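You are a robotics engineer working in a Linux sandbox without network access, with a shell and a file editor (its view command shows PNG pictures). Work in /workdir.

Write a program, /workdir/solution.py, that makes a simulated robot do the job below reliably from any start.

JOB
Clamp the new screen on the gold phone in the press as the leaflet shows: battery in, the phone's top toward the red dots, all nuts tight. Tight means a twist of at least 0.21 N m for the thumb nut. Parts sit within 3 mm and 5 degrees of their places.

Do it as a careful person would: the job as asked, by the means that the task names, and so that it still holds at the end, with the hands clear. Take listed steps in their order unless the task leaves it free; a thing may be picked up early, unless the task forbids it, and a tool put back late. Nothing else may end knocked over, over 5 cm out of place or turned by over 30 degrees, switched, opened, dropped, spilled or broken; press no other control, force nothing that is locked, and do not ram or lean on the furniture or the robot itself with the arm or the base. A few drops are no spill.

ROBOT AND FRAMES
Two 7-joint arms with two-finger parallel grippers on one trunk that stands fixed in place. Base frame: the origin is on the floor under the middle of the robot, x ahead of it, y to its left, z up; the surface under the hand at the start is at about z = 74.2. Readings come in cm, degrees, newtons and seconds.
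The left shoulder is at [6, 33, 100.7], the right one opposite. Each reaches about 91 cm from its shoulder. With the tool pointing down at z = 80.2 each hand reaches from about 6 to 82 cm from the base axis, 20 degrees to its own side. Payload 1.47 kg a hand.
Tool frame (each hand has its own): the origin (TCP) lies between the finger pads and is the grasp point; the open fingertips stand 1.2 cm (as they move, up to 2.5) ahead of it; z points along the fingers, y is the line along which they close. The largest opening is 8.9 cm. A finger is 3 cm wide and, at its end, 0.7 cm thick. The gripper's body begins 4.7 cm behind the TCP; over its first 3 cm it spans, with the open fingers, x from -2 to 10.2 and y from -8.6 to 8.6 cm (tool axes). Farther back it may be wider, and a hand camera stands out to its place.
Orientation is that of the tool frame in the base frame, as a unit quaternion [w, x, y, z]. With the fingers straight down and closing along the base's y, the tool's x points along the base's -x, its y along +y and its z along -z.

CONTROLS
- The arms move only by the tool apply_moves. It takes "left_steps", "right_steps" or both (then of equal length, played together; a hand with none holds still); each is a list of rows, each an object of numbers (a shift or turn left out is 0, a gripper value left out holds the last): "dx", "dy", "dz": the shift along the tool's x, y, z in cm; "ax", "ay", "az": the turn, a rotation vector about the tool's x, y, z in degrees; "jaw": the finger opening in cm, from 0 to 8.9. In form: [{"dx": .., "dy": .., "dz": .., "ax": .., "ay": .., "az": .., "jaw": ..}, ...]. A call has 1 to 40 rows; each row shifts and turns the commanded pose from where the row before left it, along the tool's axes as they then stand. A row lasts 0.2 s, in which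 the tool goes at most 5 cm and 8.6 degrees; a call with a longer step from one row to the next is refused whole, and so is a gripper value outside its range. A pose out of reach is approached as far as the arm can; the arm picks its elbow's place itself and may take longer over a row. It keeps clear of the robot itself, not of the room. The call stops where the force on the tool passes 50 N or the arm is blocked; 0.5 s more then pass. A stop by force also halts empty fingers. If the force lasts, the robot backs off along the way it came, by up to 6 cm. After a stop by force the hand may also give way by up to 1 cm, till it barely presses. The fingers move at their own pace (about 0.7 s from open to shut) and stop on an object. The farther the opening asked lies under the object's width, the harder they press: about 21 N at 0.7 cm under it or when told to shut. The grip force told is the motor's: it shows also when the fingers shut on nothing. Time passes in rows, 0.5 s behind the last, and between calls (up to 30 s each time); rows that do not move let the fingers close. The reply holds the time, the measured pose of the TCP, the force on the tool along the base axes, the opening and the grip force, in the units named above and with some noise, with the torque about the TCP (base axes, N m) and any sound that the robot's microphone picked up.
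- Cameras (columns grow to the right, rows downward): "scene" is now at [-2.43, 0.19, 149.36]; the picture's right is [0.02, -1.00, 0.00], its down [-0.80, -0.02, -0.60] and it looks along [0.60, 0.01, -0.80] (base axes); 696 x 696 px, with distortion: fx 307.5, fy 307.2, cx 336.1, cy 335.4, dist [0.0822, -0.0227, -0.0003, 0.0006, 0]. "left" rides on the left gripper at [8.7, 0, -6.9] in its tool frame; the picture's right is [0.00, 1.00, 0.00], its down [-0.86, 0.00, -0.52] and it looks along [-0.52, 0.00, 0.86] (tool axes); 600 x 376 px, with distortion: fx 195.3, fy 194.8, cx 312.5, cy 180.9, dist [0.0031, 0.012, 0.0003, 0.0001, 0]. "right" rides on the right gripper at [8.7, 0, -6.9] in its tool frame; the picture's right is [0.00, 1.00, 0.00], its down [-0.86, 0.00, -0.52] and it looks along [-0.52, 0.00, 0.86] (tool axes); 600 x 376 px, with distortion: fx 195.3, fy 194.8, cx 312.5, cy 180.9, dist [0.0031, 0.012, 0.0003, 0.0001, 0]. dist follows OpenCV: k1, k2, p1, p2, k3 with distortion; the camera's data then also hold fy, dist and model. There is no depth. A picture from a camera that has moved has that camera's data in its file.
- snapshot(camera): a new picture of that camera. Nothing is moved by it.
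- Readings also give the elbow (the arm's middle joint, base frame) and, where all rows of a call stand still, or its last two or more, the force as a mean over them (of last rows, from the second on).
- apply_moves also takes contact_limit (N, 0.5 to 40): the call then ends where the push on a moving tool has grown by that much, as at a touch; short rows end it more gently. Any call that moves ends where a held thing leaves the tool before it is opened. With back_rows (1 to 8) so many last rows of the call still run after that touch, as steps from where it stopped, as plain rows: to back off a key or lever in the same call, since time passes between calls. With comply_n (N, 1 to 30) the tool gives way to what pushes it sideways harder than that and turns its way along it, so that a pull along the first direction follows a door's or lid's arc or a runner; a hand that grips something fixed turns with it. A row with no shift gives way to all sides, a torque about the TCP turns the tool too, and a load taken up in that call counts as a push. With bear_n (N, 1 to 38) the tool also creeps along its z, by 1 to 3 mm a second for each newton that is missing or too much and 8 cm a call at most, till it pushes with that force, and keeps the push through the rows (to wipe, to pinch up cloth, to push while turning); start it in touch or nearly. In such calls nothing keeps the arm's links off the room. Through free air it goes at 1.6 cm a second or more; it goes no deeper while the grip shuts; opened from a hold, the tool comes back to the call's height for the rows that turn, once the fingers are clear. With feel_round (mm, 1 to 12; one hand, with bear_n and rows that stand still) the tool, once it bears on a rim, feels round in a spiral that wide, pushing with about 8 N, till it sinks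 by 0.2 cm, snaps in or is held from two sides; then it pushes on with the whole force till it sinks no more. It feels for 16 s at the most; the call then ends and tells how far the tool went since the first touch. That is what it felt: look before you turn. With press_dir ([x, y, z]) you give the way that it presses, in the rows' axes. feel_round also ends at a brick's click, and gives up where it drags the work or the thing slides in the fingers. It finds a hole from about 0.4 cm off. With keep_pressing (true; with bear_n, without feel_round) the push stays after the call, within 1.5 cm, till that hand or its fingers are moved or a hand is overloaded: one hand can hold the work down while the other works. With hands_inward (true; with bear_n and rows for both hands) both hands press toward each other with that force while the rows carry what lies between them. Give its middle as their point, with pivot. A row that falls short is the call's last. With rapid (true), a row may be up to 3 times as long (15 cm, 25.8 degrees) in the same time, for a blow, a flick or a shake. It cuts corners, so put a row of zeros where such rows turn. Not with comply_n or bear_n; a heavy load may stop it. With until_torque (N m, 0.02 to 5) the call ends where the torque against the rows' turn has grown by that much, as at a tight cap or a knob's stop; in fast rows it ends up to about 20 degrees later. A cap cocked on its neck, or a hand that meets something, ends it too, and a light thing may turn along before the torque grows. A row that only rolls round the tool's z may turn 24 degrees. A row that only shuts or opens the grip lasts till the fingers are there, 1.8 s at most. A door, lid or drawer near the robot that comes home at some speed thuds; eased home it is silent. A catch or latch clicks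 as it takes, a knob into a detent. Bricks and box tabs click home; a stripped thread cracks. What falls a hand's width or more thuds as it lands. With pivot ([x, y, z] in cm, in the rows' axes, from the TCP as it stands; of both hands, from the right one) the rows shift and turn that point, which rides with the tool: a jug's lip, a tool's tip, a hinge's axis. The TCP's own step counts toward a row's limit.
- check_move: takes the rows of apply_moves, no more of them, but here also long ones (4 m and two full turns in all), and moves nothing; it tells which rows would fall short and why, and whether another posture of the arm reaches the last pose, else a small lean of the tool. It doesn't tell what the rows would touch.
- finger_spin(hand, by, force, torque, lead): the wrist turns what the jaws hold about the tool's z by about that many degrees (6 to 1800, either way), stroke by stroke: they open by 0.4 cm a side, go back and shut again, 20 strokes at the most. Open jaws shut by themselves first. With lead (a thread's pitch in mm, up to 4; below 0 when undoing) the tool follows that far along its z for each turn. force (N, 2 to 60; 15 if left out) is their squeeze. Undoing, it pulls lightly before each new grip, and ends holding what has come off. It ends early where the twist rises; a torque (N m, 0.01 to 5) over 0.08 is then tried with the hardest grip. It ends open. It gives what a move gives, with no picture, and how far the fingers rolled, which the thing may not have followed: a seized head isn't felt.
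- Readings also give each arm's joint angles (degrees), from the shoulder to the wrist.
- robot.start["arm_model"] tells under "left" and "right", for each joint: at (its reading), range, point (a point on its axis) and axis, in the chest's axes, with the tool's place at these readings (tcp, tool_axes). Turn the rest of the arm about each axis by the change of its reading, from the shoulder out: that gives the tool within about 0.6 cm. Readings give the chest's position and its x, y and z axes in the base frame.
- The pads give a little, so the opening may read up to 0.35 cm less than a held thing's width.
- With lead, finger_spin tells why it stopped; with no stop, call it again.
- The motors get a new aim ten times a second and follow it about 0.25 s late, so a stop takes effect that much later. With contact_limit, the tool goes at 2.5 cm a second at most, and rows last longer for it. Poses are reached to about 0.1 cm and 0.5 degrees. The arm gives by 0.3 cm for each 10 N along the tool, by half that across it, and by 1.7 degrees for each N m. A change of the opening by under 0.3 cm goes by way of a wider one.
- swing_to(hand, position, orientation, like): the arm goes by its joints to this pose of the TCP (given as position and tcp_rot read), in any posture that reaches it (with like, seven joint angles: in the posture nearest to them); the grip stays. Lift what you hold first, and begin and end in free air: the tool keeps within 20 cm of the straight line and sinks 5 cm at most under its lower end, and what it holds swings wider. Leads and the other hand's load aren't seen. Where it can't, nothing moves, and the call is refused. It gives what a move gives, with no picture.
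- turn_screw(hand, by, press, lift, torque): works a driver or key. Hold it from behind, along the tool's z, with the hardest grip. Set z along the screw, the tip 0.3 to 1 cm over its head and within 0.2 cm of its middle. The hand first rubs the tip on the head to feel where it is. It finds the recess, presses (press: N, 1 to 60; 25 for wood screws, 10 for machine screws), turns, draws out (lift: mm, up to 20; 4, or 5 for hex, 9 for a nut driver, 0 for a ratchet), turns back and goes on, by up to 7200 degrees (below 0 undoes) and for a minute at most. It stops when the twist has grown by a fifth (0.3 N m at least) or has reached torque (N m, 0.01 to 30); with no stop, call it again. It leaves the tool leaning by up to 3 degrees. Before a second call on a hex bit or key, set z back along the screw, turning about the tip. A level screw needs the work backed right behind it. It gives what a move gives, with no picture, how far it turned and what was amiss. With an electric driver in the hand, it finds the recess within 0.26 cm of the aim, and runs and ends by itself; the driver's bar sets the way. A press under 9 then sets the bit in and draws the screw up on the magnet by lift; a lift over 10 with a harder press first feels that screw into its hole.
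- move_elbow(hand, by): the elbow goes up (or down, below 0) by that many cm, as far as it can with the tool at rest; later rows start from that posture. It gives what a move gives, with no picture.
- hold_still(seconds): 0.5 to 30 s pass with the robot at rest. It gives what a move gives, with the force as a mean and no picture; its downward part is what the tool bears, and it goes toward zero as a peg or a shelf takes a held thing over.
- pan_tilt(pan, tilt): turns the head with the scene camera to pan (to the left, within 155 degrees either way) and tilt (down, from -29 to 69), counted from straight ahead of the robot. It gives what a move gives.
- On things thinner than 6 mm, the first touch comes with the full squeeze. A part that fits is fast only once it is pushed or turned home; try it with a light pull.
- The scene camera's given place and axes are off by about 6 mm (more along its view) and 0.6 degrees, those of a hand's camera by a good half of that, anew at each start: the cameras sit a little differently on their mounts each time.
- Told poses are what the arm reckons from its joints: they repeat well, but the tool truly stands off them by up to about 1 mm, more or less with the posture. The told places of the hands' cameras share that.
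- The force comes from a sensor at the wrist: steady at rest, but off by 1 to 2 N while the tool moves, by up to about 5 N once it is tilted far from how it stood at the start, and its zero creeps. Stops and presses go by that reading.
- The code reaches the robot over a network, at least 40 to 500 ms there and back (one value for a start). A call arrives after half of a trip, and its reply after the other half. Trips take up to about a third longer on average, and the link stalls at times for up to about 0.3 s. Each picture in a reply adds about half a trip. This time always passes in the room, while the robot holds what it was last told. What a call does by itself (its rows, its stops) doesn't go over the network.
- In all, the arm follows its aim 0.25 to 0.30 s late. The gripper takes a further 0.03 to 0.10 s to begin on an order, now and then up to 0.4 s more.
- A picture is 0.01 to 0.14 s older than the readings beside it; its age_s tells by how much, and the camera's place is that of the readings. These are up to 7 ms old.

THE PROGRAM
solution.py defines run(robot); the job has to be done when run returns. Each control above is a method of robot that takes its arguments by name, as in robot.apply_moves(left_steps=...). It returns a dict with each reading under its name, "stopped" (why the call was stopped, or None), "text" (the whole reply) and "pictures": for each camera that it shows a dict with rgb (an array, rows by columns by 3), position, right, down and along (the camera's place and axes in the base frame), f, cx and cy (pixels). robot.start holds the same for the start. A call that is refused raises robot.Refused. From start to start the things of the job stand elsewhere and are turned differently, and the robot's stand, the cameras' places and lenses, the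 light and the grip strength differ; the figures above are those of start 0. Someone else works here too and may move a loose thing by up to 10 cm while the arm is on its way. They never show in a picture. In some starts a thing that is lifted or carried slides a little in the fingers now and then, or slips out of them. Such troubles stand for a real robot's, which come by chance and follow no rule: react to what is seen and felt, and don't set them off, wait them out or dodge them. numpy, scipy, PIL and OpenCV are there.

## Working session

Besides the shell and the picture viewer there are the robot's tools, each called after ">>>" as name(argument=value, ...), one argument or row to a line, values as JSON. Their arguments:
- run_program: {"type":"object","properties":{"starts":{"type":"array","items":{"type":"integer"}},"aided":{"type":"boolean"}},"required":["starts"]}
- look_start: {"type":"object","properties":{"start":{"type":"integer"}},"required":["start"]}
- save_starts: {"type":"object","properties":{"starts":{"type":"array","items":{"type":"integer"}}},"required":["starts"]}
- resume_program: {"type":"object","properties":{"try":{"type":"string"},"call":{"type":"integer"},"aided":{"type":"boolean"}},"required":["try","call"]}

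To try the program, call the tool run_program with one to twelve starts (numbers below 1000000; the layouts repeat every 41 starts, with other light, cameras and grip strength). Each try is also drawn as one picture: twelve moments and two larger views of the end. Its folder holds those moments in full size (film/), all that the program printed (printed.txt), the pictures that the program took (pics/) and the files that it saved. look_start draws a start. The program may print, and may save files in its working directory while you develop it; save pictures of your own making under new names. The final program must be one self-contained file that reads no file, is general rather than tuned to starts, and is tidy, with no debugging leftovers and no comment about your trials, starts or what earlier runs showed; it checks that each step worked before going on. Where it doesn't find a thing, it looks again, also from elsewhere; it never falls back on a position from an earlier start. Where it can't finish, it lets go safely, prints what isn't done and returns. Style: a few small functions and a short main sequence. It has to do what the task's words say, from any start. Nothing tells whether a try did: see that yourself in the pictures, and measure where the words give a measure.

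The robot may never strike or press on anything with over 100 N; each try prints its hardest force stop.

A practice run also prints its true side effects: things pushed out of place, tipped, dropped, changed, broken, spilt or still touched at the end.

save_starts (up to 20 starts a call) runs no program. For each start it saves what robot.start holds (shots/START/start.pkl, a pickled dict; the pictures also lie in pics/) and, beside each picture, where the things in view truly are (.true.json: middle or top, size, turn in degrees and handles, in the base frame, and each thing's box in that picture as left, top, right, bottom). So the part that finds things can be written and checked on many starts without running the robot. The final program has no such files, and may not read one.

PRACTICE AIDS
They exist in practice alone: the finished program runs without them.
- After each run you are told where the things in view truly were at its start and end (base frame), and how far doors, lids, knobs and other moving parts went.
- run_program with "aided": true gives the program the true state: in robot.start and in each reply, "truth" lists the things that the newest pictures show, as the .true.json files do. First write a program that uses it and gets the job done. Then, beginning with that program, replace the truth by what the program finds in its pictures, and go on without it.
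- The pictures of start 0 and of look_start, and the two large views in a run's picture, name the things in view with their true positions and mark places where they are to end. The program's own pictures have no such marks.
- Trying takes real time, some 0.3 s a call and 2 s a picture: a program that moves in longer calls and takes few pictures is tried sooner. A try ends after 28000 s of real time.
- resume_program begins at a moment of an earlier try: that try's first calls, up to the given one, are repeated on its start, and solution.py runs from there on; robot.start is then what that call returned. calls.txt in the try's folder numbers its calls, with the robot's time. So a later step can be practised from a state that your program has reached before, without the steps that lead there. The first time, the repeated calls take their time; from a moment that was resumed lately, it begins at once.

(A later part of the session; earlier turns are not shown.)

```bash
cd /workdir && cat src/d_arm.py src/e_bench.py
```

```text
# ---------------------------------------------------------------- the arms

DOWN = frame(roll=180)
OPEN = 8.9
STEP, TURN_STEP = 0.1, 0.573


class Trouble(Exception):
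    """A step did not work."""


def tips(width):
    """How far the fingertips stand ahead of the TCP at this opening."""
    return np.sqrt(5.5 ** 2 - (width / 2 - 0.9) ** 2) - 2.99


@functools.cache
def hand_boxes(width):
    """The fingers, their links, the body, the wrist and, last, the camera, in the tool's frame."""
    tip, y = tips(width), width / 2
    fingers = [box((-1.5, 1.5), (side * y, side * (y + thick)), (tip - end, tip - start)) for side in (1, -1)
               for thick, start, end in ((0.7, 0, 0.9), (1.4, 0.9, 4), (3.2, 4, 6.5), (4.3, 6.5, 10))]
    return fingers + [box((-2.2, 2.2), (-5.2, 5.2), (-8, -4.7)), box((-5.5, 4), (-5.2, 5.2), (-18, -8)),
                      box((-7, 7), (-7, 7), (-32, -18)), box((2, 11.2), (-1.6, 1.6), (-11, -6.2))]


def hand_at(x, y, z, yaw=0.0, tilt=0.0):
    """A tool pose with the fingers down, leaning by tilt toward the camera's side, which lies at yaw."""
    return frame(x, y, z, yaw, -tilt) @ DOWN


def raised(pose, by):
    return frame(z=by) @ pose


HOMES = {1: hand_at(-2, 33, 26), -1: hand_at(-22, -40, 27)}


class Arm:
    """One arm with its camera. Poses are counted from origin, which is the press as this arm reckons it;
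    until that is found, it is a place on the bench straight ahead."""

    def __init__(self, robot, side):
        self.robot, self.side, self.sign = robot, side, 1 if side == "left" else -1
        self.origin, self.mount_error, self.gains = frame(60, 0, 75.4), np.eye(4), np.ones(3)
        self.home, self.grip = HOMES[self.sign], None
        model = robot.start["arm_model"][side]
        chest = pose_of(np.transpose(robot.start["chest axes"]), robot.start["chest position"])
        self.points, self.axes = carry(chest, model["point"]), model["axis"] @ chest[:3, :3].T
        self.rest, self.limits = np.array(model["at"]), np.array(model["range"])
        self.rest_tool = chest @ pose_of(np.transpose(model["tool_axes"]), model["tcp"])
        self.read(robot.start)
        self.told_aim = self.told

    def read(self, reply):
        turn = Rotation.from_quat(np.roll(reply[self.side + "_tcp_rot"], -1))
        self.told = pose_of(turn.as_matrix(), reply[self.side + "_position"])
        self.width, self.joints = reply[self.side + "_grip_width"], np.array(reply[self.side + "_joint angles"])
        self.reply = reply

    @property
    def pose(self):
        return inv(self.origin) @ self.told

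    @property
    def aim(self):
        return inv(self.origin) @ self.told_aim

    @property
    def shoulder(self):
        return carry(inv(self.origin), self.points[0])

    def bearing(self, pose):
        """The direction from the shoulder to a pose."""
        x, y, _ = pose[:3, 3] - self.shoulder
        return np.degrees(np.arctan2(y, x))

    def forward(self, angles):
        """The tool's pose in the base frame, and a point and the direction of each joint's axis."""
        pose, points, axes = np.eye(4), [], []
        for point, axis, angle in zip(self.points, self.axes, np.radians(angles - self.rest)):
            points.append(carry(pose, point))
            axes.append(pose[:3, :3] @ axis)
            turn = np.eye(4)
            turn[:3, :3] = cv2.Rodrigues(axis * angle)[0]
            turn[:3, 3] = point - turn[:3, :3] @ point
            pose = pose @ turn
        return pose @ self.rest_tool, np.array(points), np.array(axes)

    def solve(self, goal, angles):
        """The joint angles near these, the upper arm's roll kept, that bring the tool to a pose in the base frame."""
        angles, free = np.array(angles, float), [0, 1, 3, 4, 5, 6]
        for _ in range(25):
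            tool, points, axes = self.forward(angles)
            error = np.r_[goal[:3, 3] - tool[:3, 3], 30 * cv2.Rodrigues(goal[:3, :3] @ tool[:3, :3].T)[0].ravel()]
            if abs(error).max() < 0.05:
                return angles
            slopes = np.c_[np.cross(axes, tool[:3, 3] - points), 30 * axes].T[:, free]
            change = np.linalg.solve(slopes.T @ slopes + np.eye(6), slopes.T @ error)
            angles[free] += np.degrees(change) / max(1, abs(change).max() / 0.5)
        return None

    def at_ease(self, angles, slack, room):
        """Whether the joints have some way to spare, elbow and wrist are well bent, the elbow keeps off the side wall,
        and the middle line of the forearm has this much room to the phones in their rack."""
        spare = np.minimum(angles - self.limits[:, 0], self.limits[:, 1] - angles)
        leaning = -24 * np.sin(np.radians(angles[1] + 2 * slack))
        forearm = carry(inv(self.origin), np.linspace(*self.forward(angles)[1][3:5], 6))
        return ((spare > np.array([10, 10, 10, 2, 10, 10, 20]) * (1 - slack / 2)).all()
                and angles[3] > 38 - 10 * slack and angles[5] > 20 - 8 * slack
                and leaning < max(2, 40.5 - self.shoulder[1]) and distance(forearm, RACKED_PHONES) > room)

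    def posture(self, pose, slack=0.0, room=8.0):
        """The joint angles that reach the pose with the elbow up, away from the other hand's home; else None.
        A slack of up to 1 lets the arm go nearer to its limits."""
        if apart(pose, HOMES[-self.sign]) < 20 - 3 * slack:
            return None
        bearing = self.bearing(pose)
        guess = -self.sign * bearing, 30, 0, 95, 0, 55, self.sign * wrap(yaw_of(pose) - bearing)
        angles = self.solve(self.origin @ pose, guess)
        return angles if angles is not None and self.at_ease(angles, slack, room) else None

    def call(self, control, **arguments):
        """Runs one of the robot's controls and tells why it was stopped, if it was."""
        try:
            self.read(getattr(self.robot, control)(**arguments))
        except self.robot.Refused as refusal:
            raise Trouble(f"{control} was refused: {refusal}") from refusal
        stop = self.reply["stopped"] or "out of reach" in self.reply["text"] and "a pose was out of reach"
        if stop or control != "apply_moves" or "bear_n" in arguments:
            self.told_aim = self.told
        return stop or ""

    def play(self, rows, **limits):
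        return self.call("apply_moves", **{self.side + "_steps": rows}, **limits)

    def glide(self, poses, **limits):
        """Goes through the poses, one row each; tells why it was stopped, if it was."""
        for first in range(0, len(poses), 40):
            rows = []
            for pose in poses[first:first + 40]:
                step = inv(self.aim) @ pose
                row = np.round([*step[:3, 3], *turn_of(step)], 2)
                rows.append(dict(zip(("dx", "dy", "dz", "ax", "ay", "az"), row.tolist())))
                self.told_aim = self.told_aim @ pose_of(rotation_by(row[3:]), row[:3])
            if stop := self.play(rows, **limits):
                return stop
        return ""

    def follow(self, poses):
        if stop := self.glide(poses):
            raise Trouble(stop)

    def between(self, start, end, step=2.5):
        """Poses along a straight line; the hand turns the way that keeps the wrist off its stop."""
        yaws = [self.bearing(p) + wrap(yaw_of(p) - self.bearing(p)) for p in (start, end)]
        leans = [turn_of(frame(yaw=-yaw) @ p @ DOWN) for yaw, p in zip(yaws, (start, end))]
        turn = abs(yaws[1] - yaws[0]) + norm(leans[1] - leans[0])
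        count = int(max(norm(end[:3, 3] - start[:3, 3]) / step - 0.01, turn / 8)) + 1
        return [frame(*place, yaw) @ pose_of(rotation_by(lean), 0) @ DOWN for place, yaw, lean in zip(
            *(np.linspace(*ends, count + 1)[1:] for ends in ((start[:3, 3], end[:3, 3]), yaws, leans)))]

    def move(self, pose, step=1.0):
        self.follow(self.between(self.aim, pose, step))

    def rise_to(self, height):
        if self.aim[2, 3] < height:
            self.move(raised(self.aim, height - self.aim[2, 3]), 2)

    def align(self, pose, exactly=True):
        """Goes as near to the pose as the steps allow in which the arm takes its aim."""
        for _ in range(3 if exactly else 1):
            shift = np.round((pose - self.pose)[:3, 3] / STEP * 0.92) * STEP
            turn = np.round(turn_of(pose @ inv(self.pose)) / TURN_STEP * 0.8) * TURN_STEP
            if not shift[:2].any() and not turn.any() and abs(shift[2]) < 0.15:
                return
            self.move(pose_of(rotation_by(turn) @ self.aim[:3, :3], self.aim[:3, 3] + shift))

    def lower(self, *stages, limit=3):
        """Sinks straight down to each (height of the TCP, row length) in turn; tells whether it touched something."""
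        poses = [self.aim]
        for height, step in stages:
            if height < poses[-1][2, 3]:
                poses += self.between(poses[-1], raised(poses[-1], height - poses[-1][2, 3]), step)
        return bool(self.glide(poses[1:], contact_limit=limit))

    def bear(self, rows, **options):
        """Plays the rows while pushing lightly straight down."""
        self.play(rows, bear_n=5, press_dir=(-self.pose[2, :3]).round(3).tolist(), **options)

    def swing(self, pose, angles=None):
        """Goes by the joints, in free air, to the pose in this posture or the one with the elbow up."""
        angles, goal = self.posture(pose) if angles is None else angles, self.origin @ pose
        if angles is None:
            raise Trouble(f"the {self.side} arm cannot reach a place")
        self.call("swing_to", hand=self.side, position=goal[:3, 3].tolist(), like=angles.tolist(),
                  orientation=np.roll(Rotation.from_matrix(goal[:3, :3]).as_quat(), 1).tolist())

    def straighten(self):
        """Brings the elbow, which drifts as the hand moves, back up; in small steps, so that the tool stays put."""
        pose, roll = self.aim, self.joints[2]
        for angle in np.linspace(roll, 0, int(abs(roll) / 14 + 0.5) + 1)[1:]:
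            angles = self.solve(self.origin @ pose, [*self.joints[:2], angle, *self.joints[3:]])
            if angles is not None and abs(angles - self.joints).max() < 60:
                with contextlib.suppress(Trouble):
                    self.swing(pose, angles)

    def unwind(self):
        """Rolls the hand back to the middle of the wrist's range."""
        roll = self.sign * self.joints[6]
        self.follow([self.aim @ frame(yaw=angle) for angle in np.linspace(0, roll, int(abs(roll) / 8) + 2)[1:]])

    def jaw(self, width):
        self.play([{"jaw": float(np.clip(width, 0, OPEN))}, {}])

    @property
    def loaded(self):
        return self.reply[self.side + "_grasp_force"] > 4 and self.width > 0.2

    def look(self):
        picture = self.robot.snapshot(camera=self.side)["pictures"][self.side]
        camera = pose_of(np.column_stack([picture[axis] for axis in ("right", "down", "along")]), picture["position"])
        hand = carry_boxes(self.pose, hand_boxes(round(self.width, 1))[:-1])
        return View(picture, inv(self.origin) @ camera @ self.mount_error, self.pose, hand, self.gains)


# ---------------------------------------------------------------- getting about the bench

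HEIGHTS = (4, 6, 8, 9.5, 11, 14, 18, 22, 27)


class Thing:
    """A part on the bench. Merit tells how surely it was seen, and is 0 while it has to be looked for;
    berth is where it lay at first; misses are the tool poses from which it could not be taken."""

    def __init__(self, shape, pose, merit=1.0):
        self.shape, self.pose, self.merit, self.berth, self.misses = shape, pose, merit, level(pose), []

    @property
    def boxes(self):
        return self.shape.boxes(self.pose)


class Bench:
    """The arms, the parts that lie loose and those that are in the press."""

    def __init__(self, robot):
        self.left, self.right = self.arms = Arm(robot, "left"), Arm(robot, "right")
        self.loose, self.placed = [], []

    @property
    def busy(self):
        """The arm that is at work; the other one waits at its home."""
        return max(self.arms, key=lambda arm: apart(arm.pose, arm.home))

    def boxes(self, *but):
        """All that is known to be in the way, but for these things; the table comes first."""
        things = [thing for thing in self.placed + self.loose if thing.merit and thing not in but]
        return np.array(ROOM + PRESS_PLATE + POSTS + [b for thing in things for b in thing.boxes])


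def route(arm, start, goal, body, obstacles, slack=0.0):
    """The lowest way to the goal on which the body, given in the tool's frame, stays clear:
    the poses up and across, and those down; None if there is no such way."""
    def clearance(pose):
        return gap(carry_boxes(pose, body), obstacles)

    def at_height(pose, height):
        return raised(pose, max(0.0, height - pose[2, 3]))

    needed = min(0.3, clearance(start), clearance(goal)) - 0.1
    nearer = [frame(-10) @ start, frame(-10) @ goal]
    for height, corners in itertools.product(HEIGHTS, ([], nearer[:1], nearer[1:], nearer)):
        stops = [at_height(pose, height) for pose in (start, *corners, goal)]
        across = [pose for a, b in zip(stops, stops[1:]) for pose in arm.between(a, b)]
        up, down = arm.between(start, stops[0]), arm.between(stops[-1], goal)
        least = min(0.8, clearance(stops[0]), clearance(stops[-1])) - 0.05
        if (least > 0.3 and all(clearance(pose) > least for pose in across)
                and all(clearance(pose) > needed for pose in up + down)
                and all(arm.posture(pose, slack, 10.5) is not None for pose in [stops[0], *across])):
            return up + across, down
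    return None


def travel(bench, arm, goal, thing=None, load=()):
    """Takes the hand, and the thing in it whose boxes are load, to the goal; the other hand makes room."""
    for other in bench.arms:
        if other is not arm and goal is not arm.home and apart(other.pose, other.home) > 2:
            travel(bench, other, other.home)
    body, obstacles = [*hand_boxes(round(arm.width, 1)), *load], bench.boxes(thing)
    for slack, stops in itertools.product((0.5, 1.2), ([arm.aim, goal], [arm.aim, arm.home, goal])):
        legs = [route(arm, a, b, body, obstacles, slack) for a, b in zip(stops, stops[1:])]
        if all(legs):
            break
    else:
        raise Trouble(f"no free way for the {arm.side} hand")
    for over, down in legs:
        arm.follow(over)
        arm.straighten()
        if norm((down[-1] - arm.aim)[:3, 3]) > 0.2:
            arm.follow(down)
    if norm((arm.pose - goal)[:3, 3]) > 0.6:
        raise Trouble(f"the {arm.side} hand fell short")


# ---------------------------------------------------------------- finding the press and the parts

def find_press(bench):
    """Makes the press, as seen from afar, the origin of both arms."""
    for arm in bench.arms:
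        arm.swing(arm.home)
        arm.gains = white_balance(arm.look().picture["rgb"])
    for arm, y in itertools.product(bench.arms, (10, -4)):
        arm.swing(hand_at(-2, y * arm.sign, 26, 0, 20))
        view = arm.look()
        for _, pose in detect(view, PRESS, frame(y=5), (18, 26), count=3):
            pose, quality = fit([view], PRESS, pose, (1, 1, 0.3, 3, 0.01, 0.01))
            if quality > 0.5:
                bench.left.origin = bench.right.origin = arm.origin @ level(pose)
                return
        arm.swing(arm.home)
    raise Trouble("the press was not found")


def solve_mount(arm, sightings, press, z_spread):
    """Fits the camera's mount error and the press's pose to the press's edges in several views."""
    cameras = [edges.view.camera for edges in sightings]

    def misses(x):
        for edges, camera in zip(sightings, cameras):
            edges.view.camera = camera @ frame(*x[:6])
        pixels = np.concatenate([edges.misses(press @ frame(*x[6:])) for edges in sightings])
        return np.r_[soften(pixels, scale), x[8] / z_spread, 0.5 * x]

    x = np.zeros(10)
    for scale in (50, 1):
        x = least_squares(misses, x).x
    if np.median(abs(misses(x))) > 0.5:
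        raise Trouble(f"the {arm.side} camera could not be set by the press")
    arm.mount_error, shift = arm.mount_error @ frame(*x[:6]), press @ frame(*x[6:])
    arm.origin = arm.origin @ shift
    for edges in sightings:
        edges.view.camera = inv(shift) @ edges.view.camera


def calibrate(bench, arm):
    """Looks at the press from several sides and touches its plate, so that hand and camera agree on where it is."""
    sightings, bearing = [], arm.bearing(np.eye(4))
    x, y = carry(frame(yaw=bearing), (-5, 0, 0))[:2]
    for z, turn, tilt in ((24, 0, 20), (14, -110, 0), (14, -40, 0), (14, 40, 0), (14, 110, 0)):
        travel(bench, arm, hand_at(x, y, z, bearing + turn, tilt))
        view = arm.look()
        for _, pose in detect(view, PRESS, np.eye(4), (2.5, 2.5), 6, 0.15):
            pose, quality = fit([view], PRESS, pose, (0.5, 0.5, 0.7, 2, 0.7, 0.7), POSTS, reaches=(6, 4, 3, 2))
            if quality > 0.4:
                sightings.append(Edges(view, PRESS, pose, 1.5, POSTS))
    if len(sightings) < 4:
        raise Trouble(f"the {arm.side} camera does not see the press")
    solve_mount(arm, sightings, np.eye(4), 0.1)
    arm.jaw(0)
    travel(bench, arm, hand_at(-7.2, 4.6 * arm.sign, tips(0) + 2))
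    if not arm.lower((tips(0) + 0.8, 0.4), (tips(0) - 1, 0.1)):
        raise Trouble("the press's plate was not felt")
    solve_mount(arm, sightings, frame(z=arm.pose[2, 3] - tips(0)), 0.001)
    arm.move(raised(arm.aim, 9), 2.5)
    arm.jaw(OPEN)


def column(shape, pose):
    """A thing's boxes drawn up into the air over it."""
    boxes = carry_boxes(frame(z=1.5), shape.boxes(pose))
    boxes[:, 3, 2] += 1.5
    return boxes


def spot(view, shape):
    """The things of a shape that the view shows lying flat on the bench or, the flat ones, on their board."""
    eye, things, fixed = view.camera[:3, 3], [], ROOM + PRESS_PLATE
    plane = frame(eye[0], eye[1], shape.height + (TRAY if shape in FLATS else (MAT + TABLE) / 2))
    for score, pose in detect(view, shape, plane, (27, 27), count=12 if shape is PLATE else NEEDED[shape] + 4):
        pose, quality = fit([view], shape, pose, (0.5, 0.5, 0.1, 3, 0.01, 0.01), fixed, reaches=(2, 1.5))
        beside_press = abs(pose[0, 3]) > 9.3 or abs(pose[1, 3]) > 6.5
        if quality > 0.55 and beside_press and plausible(view, shape, pose) and gap(column(shape, pose), fixed) > -0.7:
            things.append(Thing(shape, pose, score * quality * (30 / norm(pose[:3, 3] - eye)) ** 0.3))
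    return things


def look_over(bench, x, y, z, tilt):
    """A view from about this place, by the nearer of the hands that get there."""
    arms = sorted(bench.arms, key=lambda arm: apart(arm.pose, frame(x, y)))
    for shift, arm in itertools.product((0, 4, -4, 8, -8, 12, -12, 16, -16), arms):
        pose = hand_at(x + shift, y, z, 0, tilt)
        if arm.posture(pose) is not None and route(arm, pose, arm.home, hand_boxes(OPEN), bench.boxes()):
            if arm.width < OPEN - 1:
                arm.rise_to(10)
                arm.jaw(OPEN)
            travel(bench, arm, pose)
            return arm.look()
    raise Trouble("no hand gets to a place to look from")


def survey(bench):
    """Looks over the whole bench for the loose things; of sightings that overlap, the surest counts."""
    seen = []
    for x, y in ((0, -16), (12, -32), (-4, -36), (-22, -34), (-22, -12), (-22, 6), (0, 4), (-4, 24)):
        view = look_over(bench, x, y, 22, 35 if x > 10 else 25)
        seen += [thing for shape in NEEDED for thing in spot(view, shape)]
    for thing in sorted(seen, key=lambda thing: -thing.merit):
        overlaps = (gap(column(thing.shape, thing.pose), column(other.shape, other.pose)) < -0.7 for other in bench.loose)
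        if sum(other.shape is thing.shape for other in bench.loose) < NEEDED[thing.shape] and not any(overlaps):
            bench.loose.append(thing)


def locate(bench, views, thing, x, y):
    """The thing's pose and its quality as two views show it round this place, at whatever height and lean."""
    shape, blinds = thing.shape, bench.boxes(thing)
    twins = [other.pose for other in bench.loose + bench.placed if other.shape is shape and other is not thing]

    def ranked(results):
        fresh = [(pose, quality) for pose, quality in results if plausible(views[0], shape, pose)
                 and all(norm(pose[:3, 3] - twin[:3, 3]) > 0.8 for twin in twins)]
        return sorted(fresh, key=lambda result: 0.02 * lean_of(result[0]) / shape.size[0] - result[1])

    found = ranked(fit(views, shape, pose, (0.5, 0.5, 0.8, 4, 8, 8), blinds, reaches=(6, 4, 3, 2))
                   for view, height in itertools.product(views, (-1.2, 0.3, 1.8, 3.3, 4.8, 6.3))
                   for _, pose in detect(view, shape, frame(x, y, height + shape.height), (14, 14), count=len(twins) + 3))
    leans = [frame(pitch=pitch, roll=roll) for pitch in (0, -12, 12) for roll in (0, -15, 15)]
    found = ranked(fit(views, shape, guess, (0.5, 0.5, 0.5, 4, 6, 6), blinds)
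                   for pose, _ in found[:4] for guess in [level(pose), *(pose @ lean for lean in leans)])
    return found[0] if found else (thing.pose, 0.0)


def look_for(bench, thing):
    """Finds the thing anew: first round the place where it was last, then all over the bench."""
    last, places = thing.pose[:2, 3], itertools.product((-22, 0, 20), (-32, -11, 10, 30))
    for x, y in [last, *sorted(places, key=lambda place: norm(place - last))]:
        views = [look_over(bench, x - 4, np.clip(y, -31, 30) + aside, 15, 20) for aside in (-5, 5)]
        pose, quality = locate(bench, views, thing, x, y)
        if quality > 0.6:
            thing.pose, thing.merit = thing.shape.settled(pose), quality
            return
    raise Trouble(f"the {thing.shape.name} is not to be seen")
```

```bash
cd /workdir && cat src/f_plan.py
```

```text
# ---------------------------------------------------------------- choosing a grip

# For each shape: (direction of the tool's x, place on the part, width, depth of the fingertips, cost).
HOLDS = {STOP: [(0, 0, 0, 2.4, 1.5, 0), (90, 0, 0.3, 7.4, 1.5, 1)],
         **{shape: [(0, x, 0, 5.84, depth, abs(x)) for x in (0, 1, -1, 3, -3, 4.5, -4.5)]
            for shape, depth in ((PAD, 0.7), (PHONE, 0.75), (SCREEN, 0.6), (PLATE, 0.9))},
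         BATTERY: [(0, x, 0, 3.35, 0.6, abs(x)) for x in (0, 1.5, -1.5, 3, -3)],
         BAR: [(0, x, 0, 2.0, 0.95, abs(x) / 1.5) for x in (0, 1.5, -1.5, 3.5, -3.5)],
         BUFFER: [(yaw, 0, 0, 1.9, 0.8, 0) for yaw in range(0, 180, 15)],
         NUT: [(yaw, 0, 0, 2.76, 1.15, 0) for yaw in range(0, 180, 15)]}
# (tilt of the hand, how far the pads' middle lies beside the part)
LEANS = [(0, 0), (0, 0.9), (0, -0.9), (8, 0.5), (16, 0.9), (24, 0.9), (32, 0.9), (40, 0.9), (48, 0.9),
         (-10, -0.6), (-20, -0.9), (-30, -0.9)]
HOVER, FIRST_TURN = 5.0, 200


class Grip:
    """A way to hold a part. The fingers come at the pose start, opened by room to each side, and hold it at pose,
    both in the part's frame; a bar that they meet askew swings round between them."""

    def __init__(self, hold, side, lean, room, skew):
        (yaw, x, y, self.width, self.depth, cost), (self.tilt, aside) = hold, lean
        height = (1.5 - abs(aside)) * abs(np.sin(np.radians(self.tilt))) - self.depth
        self.yaw, self.centred = yaw + side, not (self.tilt or aside)
        self.pose = hand_at(x, y, height, self.yaw, self.tilt) @ frame(aside, 0, -tips(self.width))
        self.start = frame(x, y, yaw=skew) @ frame(-x, -y) @ self.pose
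        self.opening = min(OPEN, self.width + 2 * room + abs(skew) / 11)
        self.cost = cost + abs(self.tilt) / 10 + (self.tilt < 0) + 1.2 * abs(aside) + 3 * (0.8 - room) + abs(skew) / 7


@functools.cache
def grips_for(shape):
    skews = (0, 22, -22, 45, -45) if shape is BAR else (0,)
    return [Grip(*choice) for choice in itertools.product(HOLDS[shape], (0, 180), LEANS, (0.8, 0.35), skews)]


def awkwardness(arm, tool):
    """How far the wrist is turned from its middle, as a cost."""
    return (wrap(yaw_of(tool) - arm.bearing(tool) / 2) / 110) ** 2


def workable(arm, shape, grip, tool, opening, obstacles, margin=0.12):
    """Whether the hand can come straight down to the tool pose, shut on a part there, and take that away.
    The less the margin, the more the arm may stretch."""
    states, slack = [(0, opening), (0, grip.width), (HOVER / 2, opening), (HOVER, opening)], 0.6 * (margin < 0)
    body = hand_boxes(opening) + shape.boxes(inv(grip.pose))
    return (all(gap(carry_boxes(raised(tool, height), hand_boxes(jaw)), obstacles) > margin for height, jaw in states)
            and all(arm.posture(raised(tool, height), slack) is not None for height in (0, HOVER))
            and route(arm, raised(tool, 2), arm.home, body, obstacles, slack))


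def ways_to_take(bench, thing, pose, grips, margin=0.12):
    """The arms and grips that can take the thing at this pose, the best first."""
    def cost(way):
        arm, tool = way[0], pose @ way[1].start
        missed = sum(abs(wrap(yaw_of(tool) - yaw_of(miss), 180)) < 25 for miss in thing.misses if apart(tool, miss) < 1.3)
        return way[1].cost + awkwardness(arm, tool) + 0.3 * (arm.sign * (pose[1, 3] + 4) < 0) + 2.5 * missed

    obstacles = bench.boxes(thing)
    as_it_lies = min(0.0, gap(thing.shape.boxes(pose), obstacles)) - 0.01
    for arm, grip in sorted(itertools.product(bench.arms, grips), key=cost):
        if (gap(thing.shape.boxes(pose @ grip.start @ inv(grip.pose)), obstacles) > as_it_lies
                and workable(arm, thing.shape, grip, pose @ grip.start, grip.opening, obstacles, margin)):
            yield arm, grip


def best_turn(bench, arm, thing, grip, seat):
    """The seat, turned to the likeness of it that suits the hand best; None if none suits it."""
    obstacles = bench.boxes(thing, *(other for other in bench.placed if other.shape in FLATS))
    lead = frame(yaw=-FIRST_TURN / 2 * (thing.shape is NUT))
    turned = sorted((seat @ frame(yaw=yaw) for yaw in range(0, 360, thing.shape.period or 15)),
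                    key=lambda pose: awkwardness(arm, pose @ lead @ grip.pose))
    return next((pose for pose in turned
                 if workable(arm, thing.shape, grip, pose @ grip.pose, grip.width + 0.8, obstacles)), None)


def direct_way(bench, thing, pose, seat):
    """The arm, grip and seat's pose with which the thing goes from this pose to its seat, or None."""
    grips = [grip for grip in grips_for(thing.shape)
             if grip.centred or thing.shape is not NUT and abs(grip.tilt) <= 16]
    for arm, grip in itertools.islice(ways_to_take(bench, thing, pose, grips), 24):
        goal = best_turn(bench, arm, thing, grip, seat)
        if goal is not None:
            return arm, grip, goal
    return None


def free_spots(bench, thing):
    """Places on the bench where the thing can be put down to be gripped anew; roomy ones that both hands reach first."""
    def room(spot):
        return gap([box((-reach, reach), (-reach, reach), (0, 9), frame(*spot[:2, 3], -1))], obstacles)

    def cost(spot):
        reached = sum(arm.posture(hand_at(*spot[:2, 3], 2, arm.bearing(spot))) is not None for arm in bench.arms)
        return apart(spot, frame(-8, -10)) / 12 - room(spot) - 3 * reached

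    obstacles, reach = bench.boxes(thing)[1:], thing.shape.size[0] / 2 + 1
    spots = [frame(x, y, (TABLE + MAT) / 2 + thing.shape.height)
             for x in range(-26, 15, 4) for y in range(-35, 18, 4) if x < -16 or y < 0]
    return sorted((spot for spot in spots if room(spot) > 0), key=cost)


def ways_to_park(bench, arm, thing, grip):
    """Poses at which this grip can put the thing down; a flat one goes back onto the ribs of its board."""
    goals = [thing.berth, thing.berth @ frame(yaw=180)] * (thing.shape in FLATS)
    goals += [spot @ frame(yaw=arm.bearing(spot) + yaw - grip.yaw)
              for spot in free_spots(bench, thing) for yaw in (0, 45, -45, 90, -90)]
    obstacles = bench.boxes(thing)
    return (goal for goal in goals if workable(arm, thing.shape, grip, goal @ grip.pose, grip.width + 0.8, obstacles))


def plan(bench, thing, seat):
    """An arm, a grip, a goal and whether that is the seat; if not, it is a spot from which the seat can be reached."""
    way = direct_way(bench, thing, thing.pose, seat)
    if way:
        return *way, True
    grips = grips_for(thing.shape)
    for margin in (0.12, -0.3, -0.7):
        for arm, grip in itertools.islice(ways_to_take(bench, thing, thing.pose, grips, margin), 6):
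            for goal in itertools.islice(ways_to_park(bench, arm, thing, grip), 20):
                if direct_way(bench, thing, goal, seat):
                    return arm, grip, goal, False
    raise Trouble(f"no grip reaches the {thing.shape.name}")
```

```bash
cd /workdir && cat src/g_steps.py
```

```text
# ---------------------------------------------------------------- taking and placing

SEARCH = [(0, 0), (0, 0), (0.1, 0), (-0.1, 0), (0, 0.1), (0, -0.1), (0.1, 0.1), (-0.1, -0.1), (0.1, -0.1), (-0.1, 0.1)]
BATTERY_TOP, NUT_TOP, PITCH = 1.0, 6.55, 1.25
TIGHT, VERY_TIGHT = 0.22, 0.3


def find_again(bench, views, thing, span):
    """Corrects the thing's pose by close views; raises if it no longer lies about there."""
    guesses = [thing.pose] + [pose for _, pose in detect(views[-1], thing.shape, thing.pose, (span, span), 9, 0.1)]
    pose, quality = best_fit(views, thing.shape, guesses, (0.4, 0.4, 0.15, 3, 1.5, 1.5), bench.boxes(thing))
    if quality < 0.5 or not plausible(views[0], thing.shape, pose):
        raise Trouble(f"the {thing.shape.name} is not where it was seen")
    thing.pose = thing.shape.settled(pose)


def take(bench, arm, thing, grip):
    """Grips the thing and lifts it a little; gives its pose in the tool's frame."""
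    def over(height):
        return raised(thing.pose @ grip.start, height)

    arm.jaw(grip.opening)
    travel(bench, arm, over(HOVER))
    views = []
    for span, start, end, step, limit in ((1.5, HOVER, grip.depth + 0.5, 0.5, 5), (0.6, grip.depth + 0.4, 0, 0.2, 3)):
        views.append(arm.look())
        find_again(bench, views, thing, span)
        arm.align(over(start), exactly=not end)
        if arm.lower((over(end)[2, 3], step), limit=limit):
            arm.move(raised(arm.aim, max(0.0, tips(grip.width) - tips(grip.opening) - 0.15)))
        if arm.pose[2, 3] > over(end + max(0.55 * grip.depth, grip.depth - 0.5))[2, 3]:
            thing.misses.append(over(0))
            raise Trouble(f"something is in the way to the {thing.shape.name}")
    arm.jaw(grip.width - 0.8)
    if not -0.5 < arm.width - grip.width < 0.25:
        thing.misses.append(over(0))
        arm.jaw(grip.opening)
        raise Trouble(f"the fingers did not get the {thing.shape.name}")
    off, arm.grip = inv(arm.pose) @ thing.pose @ grip.start, grip
    arm.move(raised(arm.aim, 2), 0.5)
    return frame(off[0, 3], 0, off[2, 3], pitch=turn_of(off)[1]) @ inv(grip.pose)


def in_hand(view, thing, held, grip):
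    """The held thing's pose in the tool's frame, as the view shows it; it may have slid or swung between the pads."""
    def shifted(slide, sink, swing):
        return view.tool @ held @ frame(yaw=grip.yaw) @ frame(slide, 0, -sink, pitch=swing) @ frame(yaw=-grip.yaw)

    spread = (0.3, 0.1, 0.1 if thing.shape.period else 0.04, 0.5, 1.5, 0.5)
    pose, quality = fit([view], thing.shape, shifted(0, 0, 0), spread, yaw=grip.yaw)
    if quality < 0.7:
        starts = itertools.product((0, 0.4, -0.4, 0.8, -0.8, 1.2, -1.2), (0, 0.3), (0, 8, -8, 16, -16, 24, -24))
        pose, quality = best_fit([view], thing.shape, itertools.starmap(shifted, starts), spread, yaw=grip.yaw)
    off = inv(view.tool) @ pose @ grip.pose
    slide, swing = (0.4, 6) if thing.shape is NUT else (1.3, 9)
    if quality < 0.5 or abs(off[0, 3]) > slide or abs(turn_of(off)[1]) > swing:
        raise Trouble(f"the {thing.shape.name} has moved in the fingers")
    return inv(view.tool) @ pose


def press_in(bench, view, blinds=()):
    """Where the view shows the press: the arm's reckoning differs a little from posture to posture."""
    blinds = [*blinds, *POSTS, *(b for thing in bench.placed for b in thing.boxes)]
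    return fit([view], PRESS, np.eye(4), (0.1, 0.1, 0.05, 0.2, 0.01, 0.01), blinds, reaches=(3, 2, 1.5))[0]


def let_go(arm):
    grip, arm.grip = arm.grip, None
    arm.jaw(grip.width + 0.8)
    arm.move(raised(arm.aim, 1 + grip.depth), 0.7)


def drop_in(arm, shape, z, entry):
    """Lowers the tool to the height z, with the part's guides beginning entry above that; tells whether it got there."""
    slack = 1.0 if shape is BATTERY else np.clip(entry - 0.5, 0.25, 1.0)
    touched = arm.lower((z + entry - 0.3, 0.1), (z + 0.6, 0.4), (z - 0.1, 0.1))
    if touched and shape not in FLATS and arm.pose[2, 3] > z + slack:
        arm.bear([{}] * 3, feel_round=4 if shape is BUFFER else 3)
        touched = arm.pose[2, 3] < z + slack or arm.lower((z - 0.1, 0.15))
        slack = entry - 0.8 if shape is BUFFER else slack
    return not touched or arm.pose[2, 3] < z + slack


def start_thread(arm, held, z):
    """Feels the nut onto the stud's tip and gives it a first turn; tells whether a light pull then meets the thread."""
    arm.lower((z - 0.8, 0.1))
    arm.bear([{}] * 3, feel_round=3)
    turn = dict(zip(("ax", "ay", "az"), (-8 * arm.pose[2, :3]).round(2).tolist()))
    arm.bear([turn] * (FIRST_TURN // 8), pivot=carry(held, (0, 0, -1.2)).round(2).tolist())
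    arm.move(raised(arm.aim, 0.1))
    stopped = arm.glide(arm.between(arm.aim, raised(arm.aim, 0.6), 0.1), contact_limit=3)
    return bool(stopped) and arm.loaded


def insert(bench, arm, thing, held, seat, guides):
    """Brings the held thing over its guides, whose top is at the given height, and into them."""
    entry = guides + thing.shape.height - seat[2, 3]
    travel(bench, arm, raised(seat, entry + 0.8) @ inv(held), thing, thing.shape.boxes(held))
    for offset in SEARCH[:None if thing.shape in FLATS else 4]:
        view = arm.look()
        held = in_hand(view, thing, held, arm.grip)
        goal = press_in(bench, view, thing.shape.boxes(view.tool @ held)) @ frame(*offset) @ seat @ inv(held)
        arm.align(raised(goal, entry + 0.4))
        z, start = goal[2, 3], arm.aim
        if start_thread(arm, held, z + entry) if thing.shape is NUT else drop_in(arm, thing.shape, z, entry):
            return
        if not arm.loaded:
            raise Trouble(f"the {thing.shape.name} has left the fingers")
        sunk = z + entry - arm.pose[2, 3]
        if thing.shape in (STOP, BAR, BUFFER) and abs(sunk) < 0.9:
            held = inv(arm.pose) @ raised(arm.pose @ held, sunk)
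        arm.rise_to(start[2, 3])
        arm.move(start)
    raise Trouble(f"the {thing.shape.name} does not go in")


def put_down(bench, arm, thing, goal, held, load):
    """Sets the held thing down at about this pose, by touch."""
    tool = goal @ inv(held)
    travel(bench, arm, raised(tool, 2), thing, load)
    arm.lower((tool[2, 3] + 0.6, 0.3), (tool[2, 3] - 0.6, 0.15))
    thing.pose = goal
    let_go(arm)


def bring(bench, thing, seat, guides):
    """One trip with the thing; tells whether that was to its seat, and not only to a handier place."""
    arm, grip, goal, direct = plan(bench, thing, seat)
    held = take(bench, arm, thing, grip)
    if direct:
        insert(bench, arm, thing, held, goal, guides)
        thing.pose = goal
        let_go(arm)
    else:
        put_down(bench, arm, thing, goal, held, thing.shape.boxes(held))
    return direct


def recover(bench, thing):
    """Puts the thing down if a hand still holds it, unfolds a wrist that is bent backward, and looks for the thing."""
    for arm in bench.arms:
        if arm.grip and arm.loaded:
            goal, held = next(ways_to_park(bench, arm, thing, arm.grip), thing.berth), inv(arm.grip.pose)
            put_down(bench, arm, thing, goal, held, thing.shape.boxes(frame(z=1.5) @ held))
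        elif arm.grip:
            thing.pose, arm.grip = arm.pose, None
        if arm.joints[5] < 0:
            arm.glide(arm.between(arm.aim, raised(arm.aim, 15)))
            arm.swing(arm.home)
    look_for(bench, thing)


# ---------------------------------------------------------------- finishing and checking a step

def hand_over(bench, thing, opening):
    """Brings an upright hand, opened so far, over a thing in the press; the hand that is there is taken first."""
    arm = bench.busy
    if apart(arm.pose, thing.pose) > 2 or lean_of(arm.pose) > 7:
        grips = [grip for grip in grips_for(thing.shape) if grip.centred]
        arm, grip = next(ways_to_take(bench, thing, level(thing.pose), grips, -0.7), (None, None))
        if arm is None:
            raise Trouble(f"no hand gets over the {thing.shape.name}")
        arm.jaw(opening)
        travel(bench, arm, raised(level(thing.pose) @ grip.pose, grip.depth + 2))
    arm.jaw(opening)
    return arm


def bed_in(bench, battery, seat):
    """Feels whether the battery lies on the floor of its bay, and rubs it off the brim if it does not."""
    arm, z = hand_over(bench, battery, 0), BATTERY_TOP + tips(0)
    arm.align(hand_at(*seat[:2, 3], z + 1.2, yaw_of(arm.pose)))
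    for reach in (2, 4, 0):
        arm.lower((z + 0.6, 0.3), (z - 0.4, 0.1))
        bedded = arm.pose[2, 3] < z + 0.15
        if not bedded and reach:
            arm.bear([{}] * 3, feel_round=reach)
        arm.rise_to(z + 1.2)
        if bedded:
            return arm.jaw(5)
    raise Trouble("the battery is not down in its bay")


def tighten(bench, nut, seat):
    """Turns the nut on this seat until it is tight, and then a little more, as far as the fingers' hold allows."""
    def spin(by, torque):
        if arm.lower((z, 0.3), limit=5):
            raise Trouble("something is in the way to a thumb nut")
        arm.align(hand_at(*seat[:2, 3], z, yaw_of(arm.pose)))
        stop = arm.call("finger_spin", hand=arm.side, by=by, lead=PITCH, torque=torque)
        arm.jaw(opening)
        arm.unwind()
        hard = re.search(r"too hard.* ([\d.]+) N m", stop)
        return "torque" in stop or bool(hard) and float(hard[1]) >= TIGHT

    opening, z = NUT.size[0] + 1.4, NUT_TOP - 0.95 + tips(NUT.size[0])
    arm = hand_over(bench, nut, opening)
    arm.align(hand_at(*seat[:2, 3], arm.pose[2, 3], yaw_of(arm.pose)))
    if not any(spin(1800, TIGHT) for _ in range(6)):
        raise Trouble("a thumb nut does not get tight")
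    if not spin(720, VERY_TIGHT):
        spin(720, VERY_TIGHT)
    arm.rise_to(z + 2.2)


def miss_of(thing, seat):
    """How far, in cm and degrees, the thing is off its seat, given that it may look the same when turned."""
    off = inv(seat) @ thing.pose
    yaw = wrap(yaw_of(off), thing.shape.period) if thing.shape.period else 0
    return off[:3, 3], np.hypot(yaw, lean_of(off))


def sits(thing, seat):
    shift, turn = miss_of(thing, seat)
    return norm(shift) < 0.3 and turn < 4


def check_seat(bench, thing, seat):
    """Looks whether the thing sits on its seat."""
    arm = bench.busy
    arm.move(raised(arm.aim, 3), 2.5)
    view = arm.look()
    press = press_in(bench, view, thing.shape.boxes(seat))
    blinds = POSTS + [b for other in bench.placed if other.shape is STOP for b in other.boxes]
    spread = (0.3, 0.3, 0.02 if thing.shape is BATTERY else 0.15, 2, 1, 1)
    pose, quality = fit([view], thing.shape, press @ seat, spread, blinds)
    thing.pose = inv(press) @ pose
    if quality < 0.4 or not sits(thing, seat):
        raise Trouble(f"the {thing.shape.name} does not sit right")


def fell_in(thing, seat):
    """Whether the thing already lies on its seat, or so near it that bedding it in or tightening it does the rest."""
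    shift, turn = miss_of(thing, seat)
    return sits(thing, seat) or thing.shape in (BATTERY, NUT) and norm(shift[:2]) < 0.45 and turn < 12


def install(bench, shape, seat, guides):
    """Brings a loose thing of this shape to its seat."""
    if not any(thing.shape is shape for thing in bench.loose):
        bench.loose.append(Thing(shape, frame(0, 24 if shape in FLATS else -20, TRAY + shape.height), merit=0.0))
    thing = min((thing for thing in bench.loose if thing.shape is shape), key=lambda thing: apart(thing.pose, seat))
    for _ in range(8):
        try:
            if not thing.merit:
                recover(bench, thing)
            there = sits(thing, seat)
            if fell_in(thing, seat) or bring(bench, thing, seat, guides):
                if shape is BATTERY:
                    bed_in(bench, thing, seat)
                if shape is NUT:
                    tighten(bench, thing, seat)
                if not there:
                    check_seat(bench, thing, seat)
                bench.loose.remove(thing)
                return bench.placed.append(thing)
        except Trouble as trouble:
            print("Trying again:", trouble)
            thing.merit = 0.0
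    raise Trouble(f"the {shape.name} is not in place")


def steps(bench):
    """The leaflet's steps as (shape, seat, height of the top of its guides)."""
    for side in (1, -1):
        yield STOP, frame(7.45 * side, 0, STOP_TOP, 90 * side), PIN_TOP
    yield PAD, frame(z=0.5), STOP_TOP
    yield PHONE, frame(z=1.1), STOP_TOP
    phone = bench.placed[3].pose
    yield BATTERY, frame(*phone[:2, 3], BATTERY_TOP, yaw_of(phone)) @ frame(-0.48, -0.87), 1.4
    for shape, top in ((SCREEN, 1.4), (PAD, 1.9), (PLATE, 2.9)):
        yield shape, frame(z=top), STOP_TOP
    for side in (1, -1):
        yield BAR, frame(3.8 * side, 0, 4.1, 90), STUD_TOP
    for shape, top in ((BUFFER, 5.1), (NUT, NUT_TOP)):
        for x, y in STUDS:
            yield shape, frame(x, y, top), STUD_TOP


def withdraw(bench):
    """Takes both hands up and away; what one still holds, it first sets down under itself."""
    for arm in bench.arms:
        try:
            if arm.loaded:
                arm.lower((TABLE + tips(arm.width), 0.4))
                arm.jaw(arm.width + 1)
            if apart(arm.pose, arm.home) > 2:
                arm.rise_to(12)
                travel(bench, arm, arm.home)
        except Trouble as trouble:
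            print(f"The {arm.side} hand is not back:", trouble)


def run(robot):
    bench = Bench(robot)
    try:
        find_press(bench)
        for arm in bench.arms:
            calibrate(bench, arm)
        survey(bench)
        for shape, seat, guides in steps(bench):
            install(bench, shape, seat, guides)
    except Trouble as trouble:
        print("The job is not done:", trouble)
    withdraw(bench)
```

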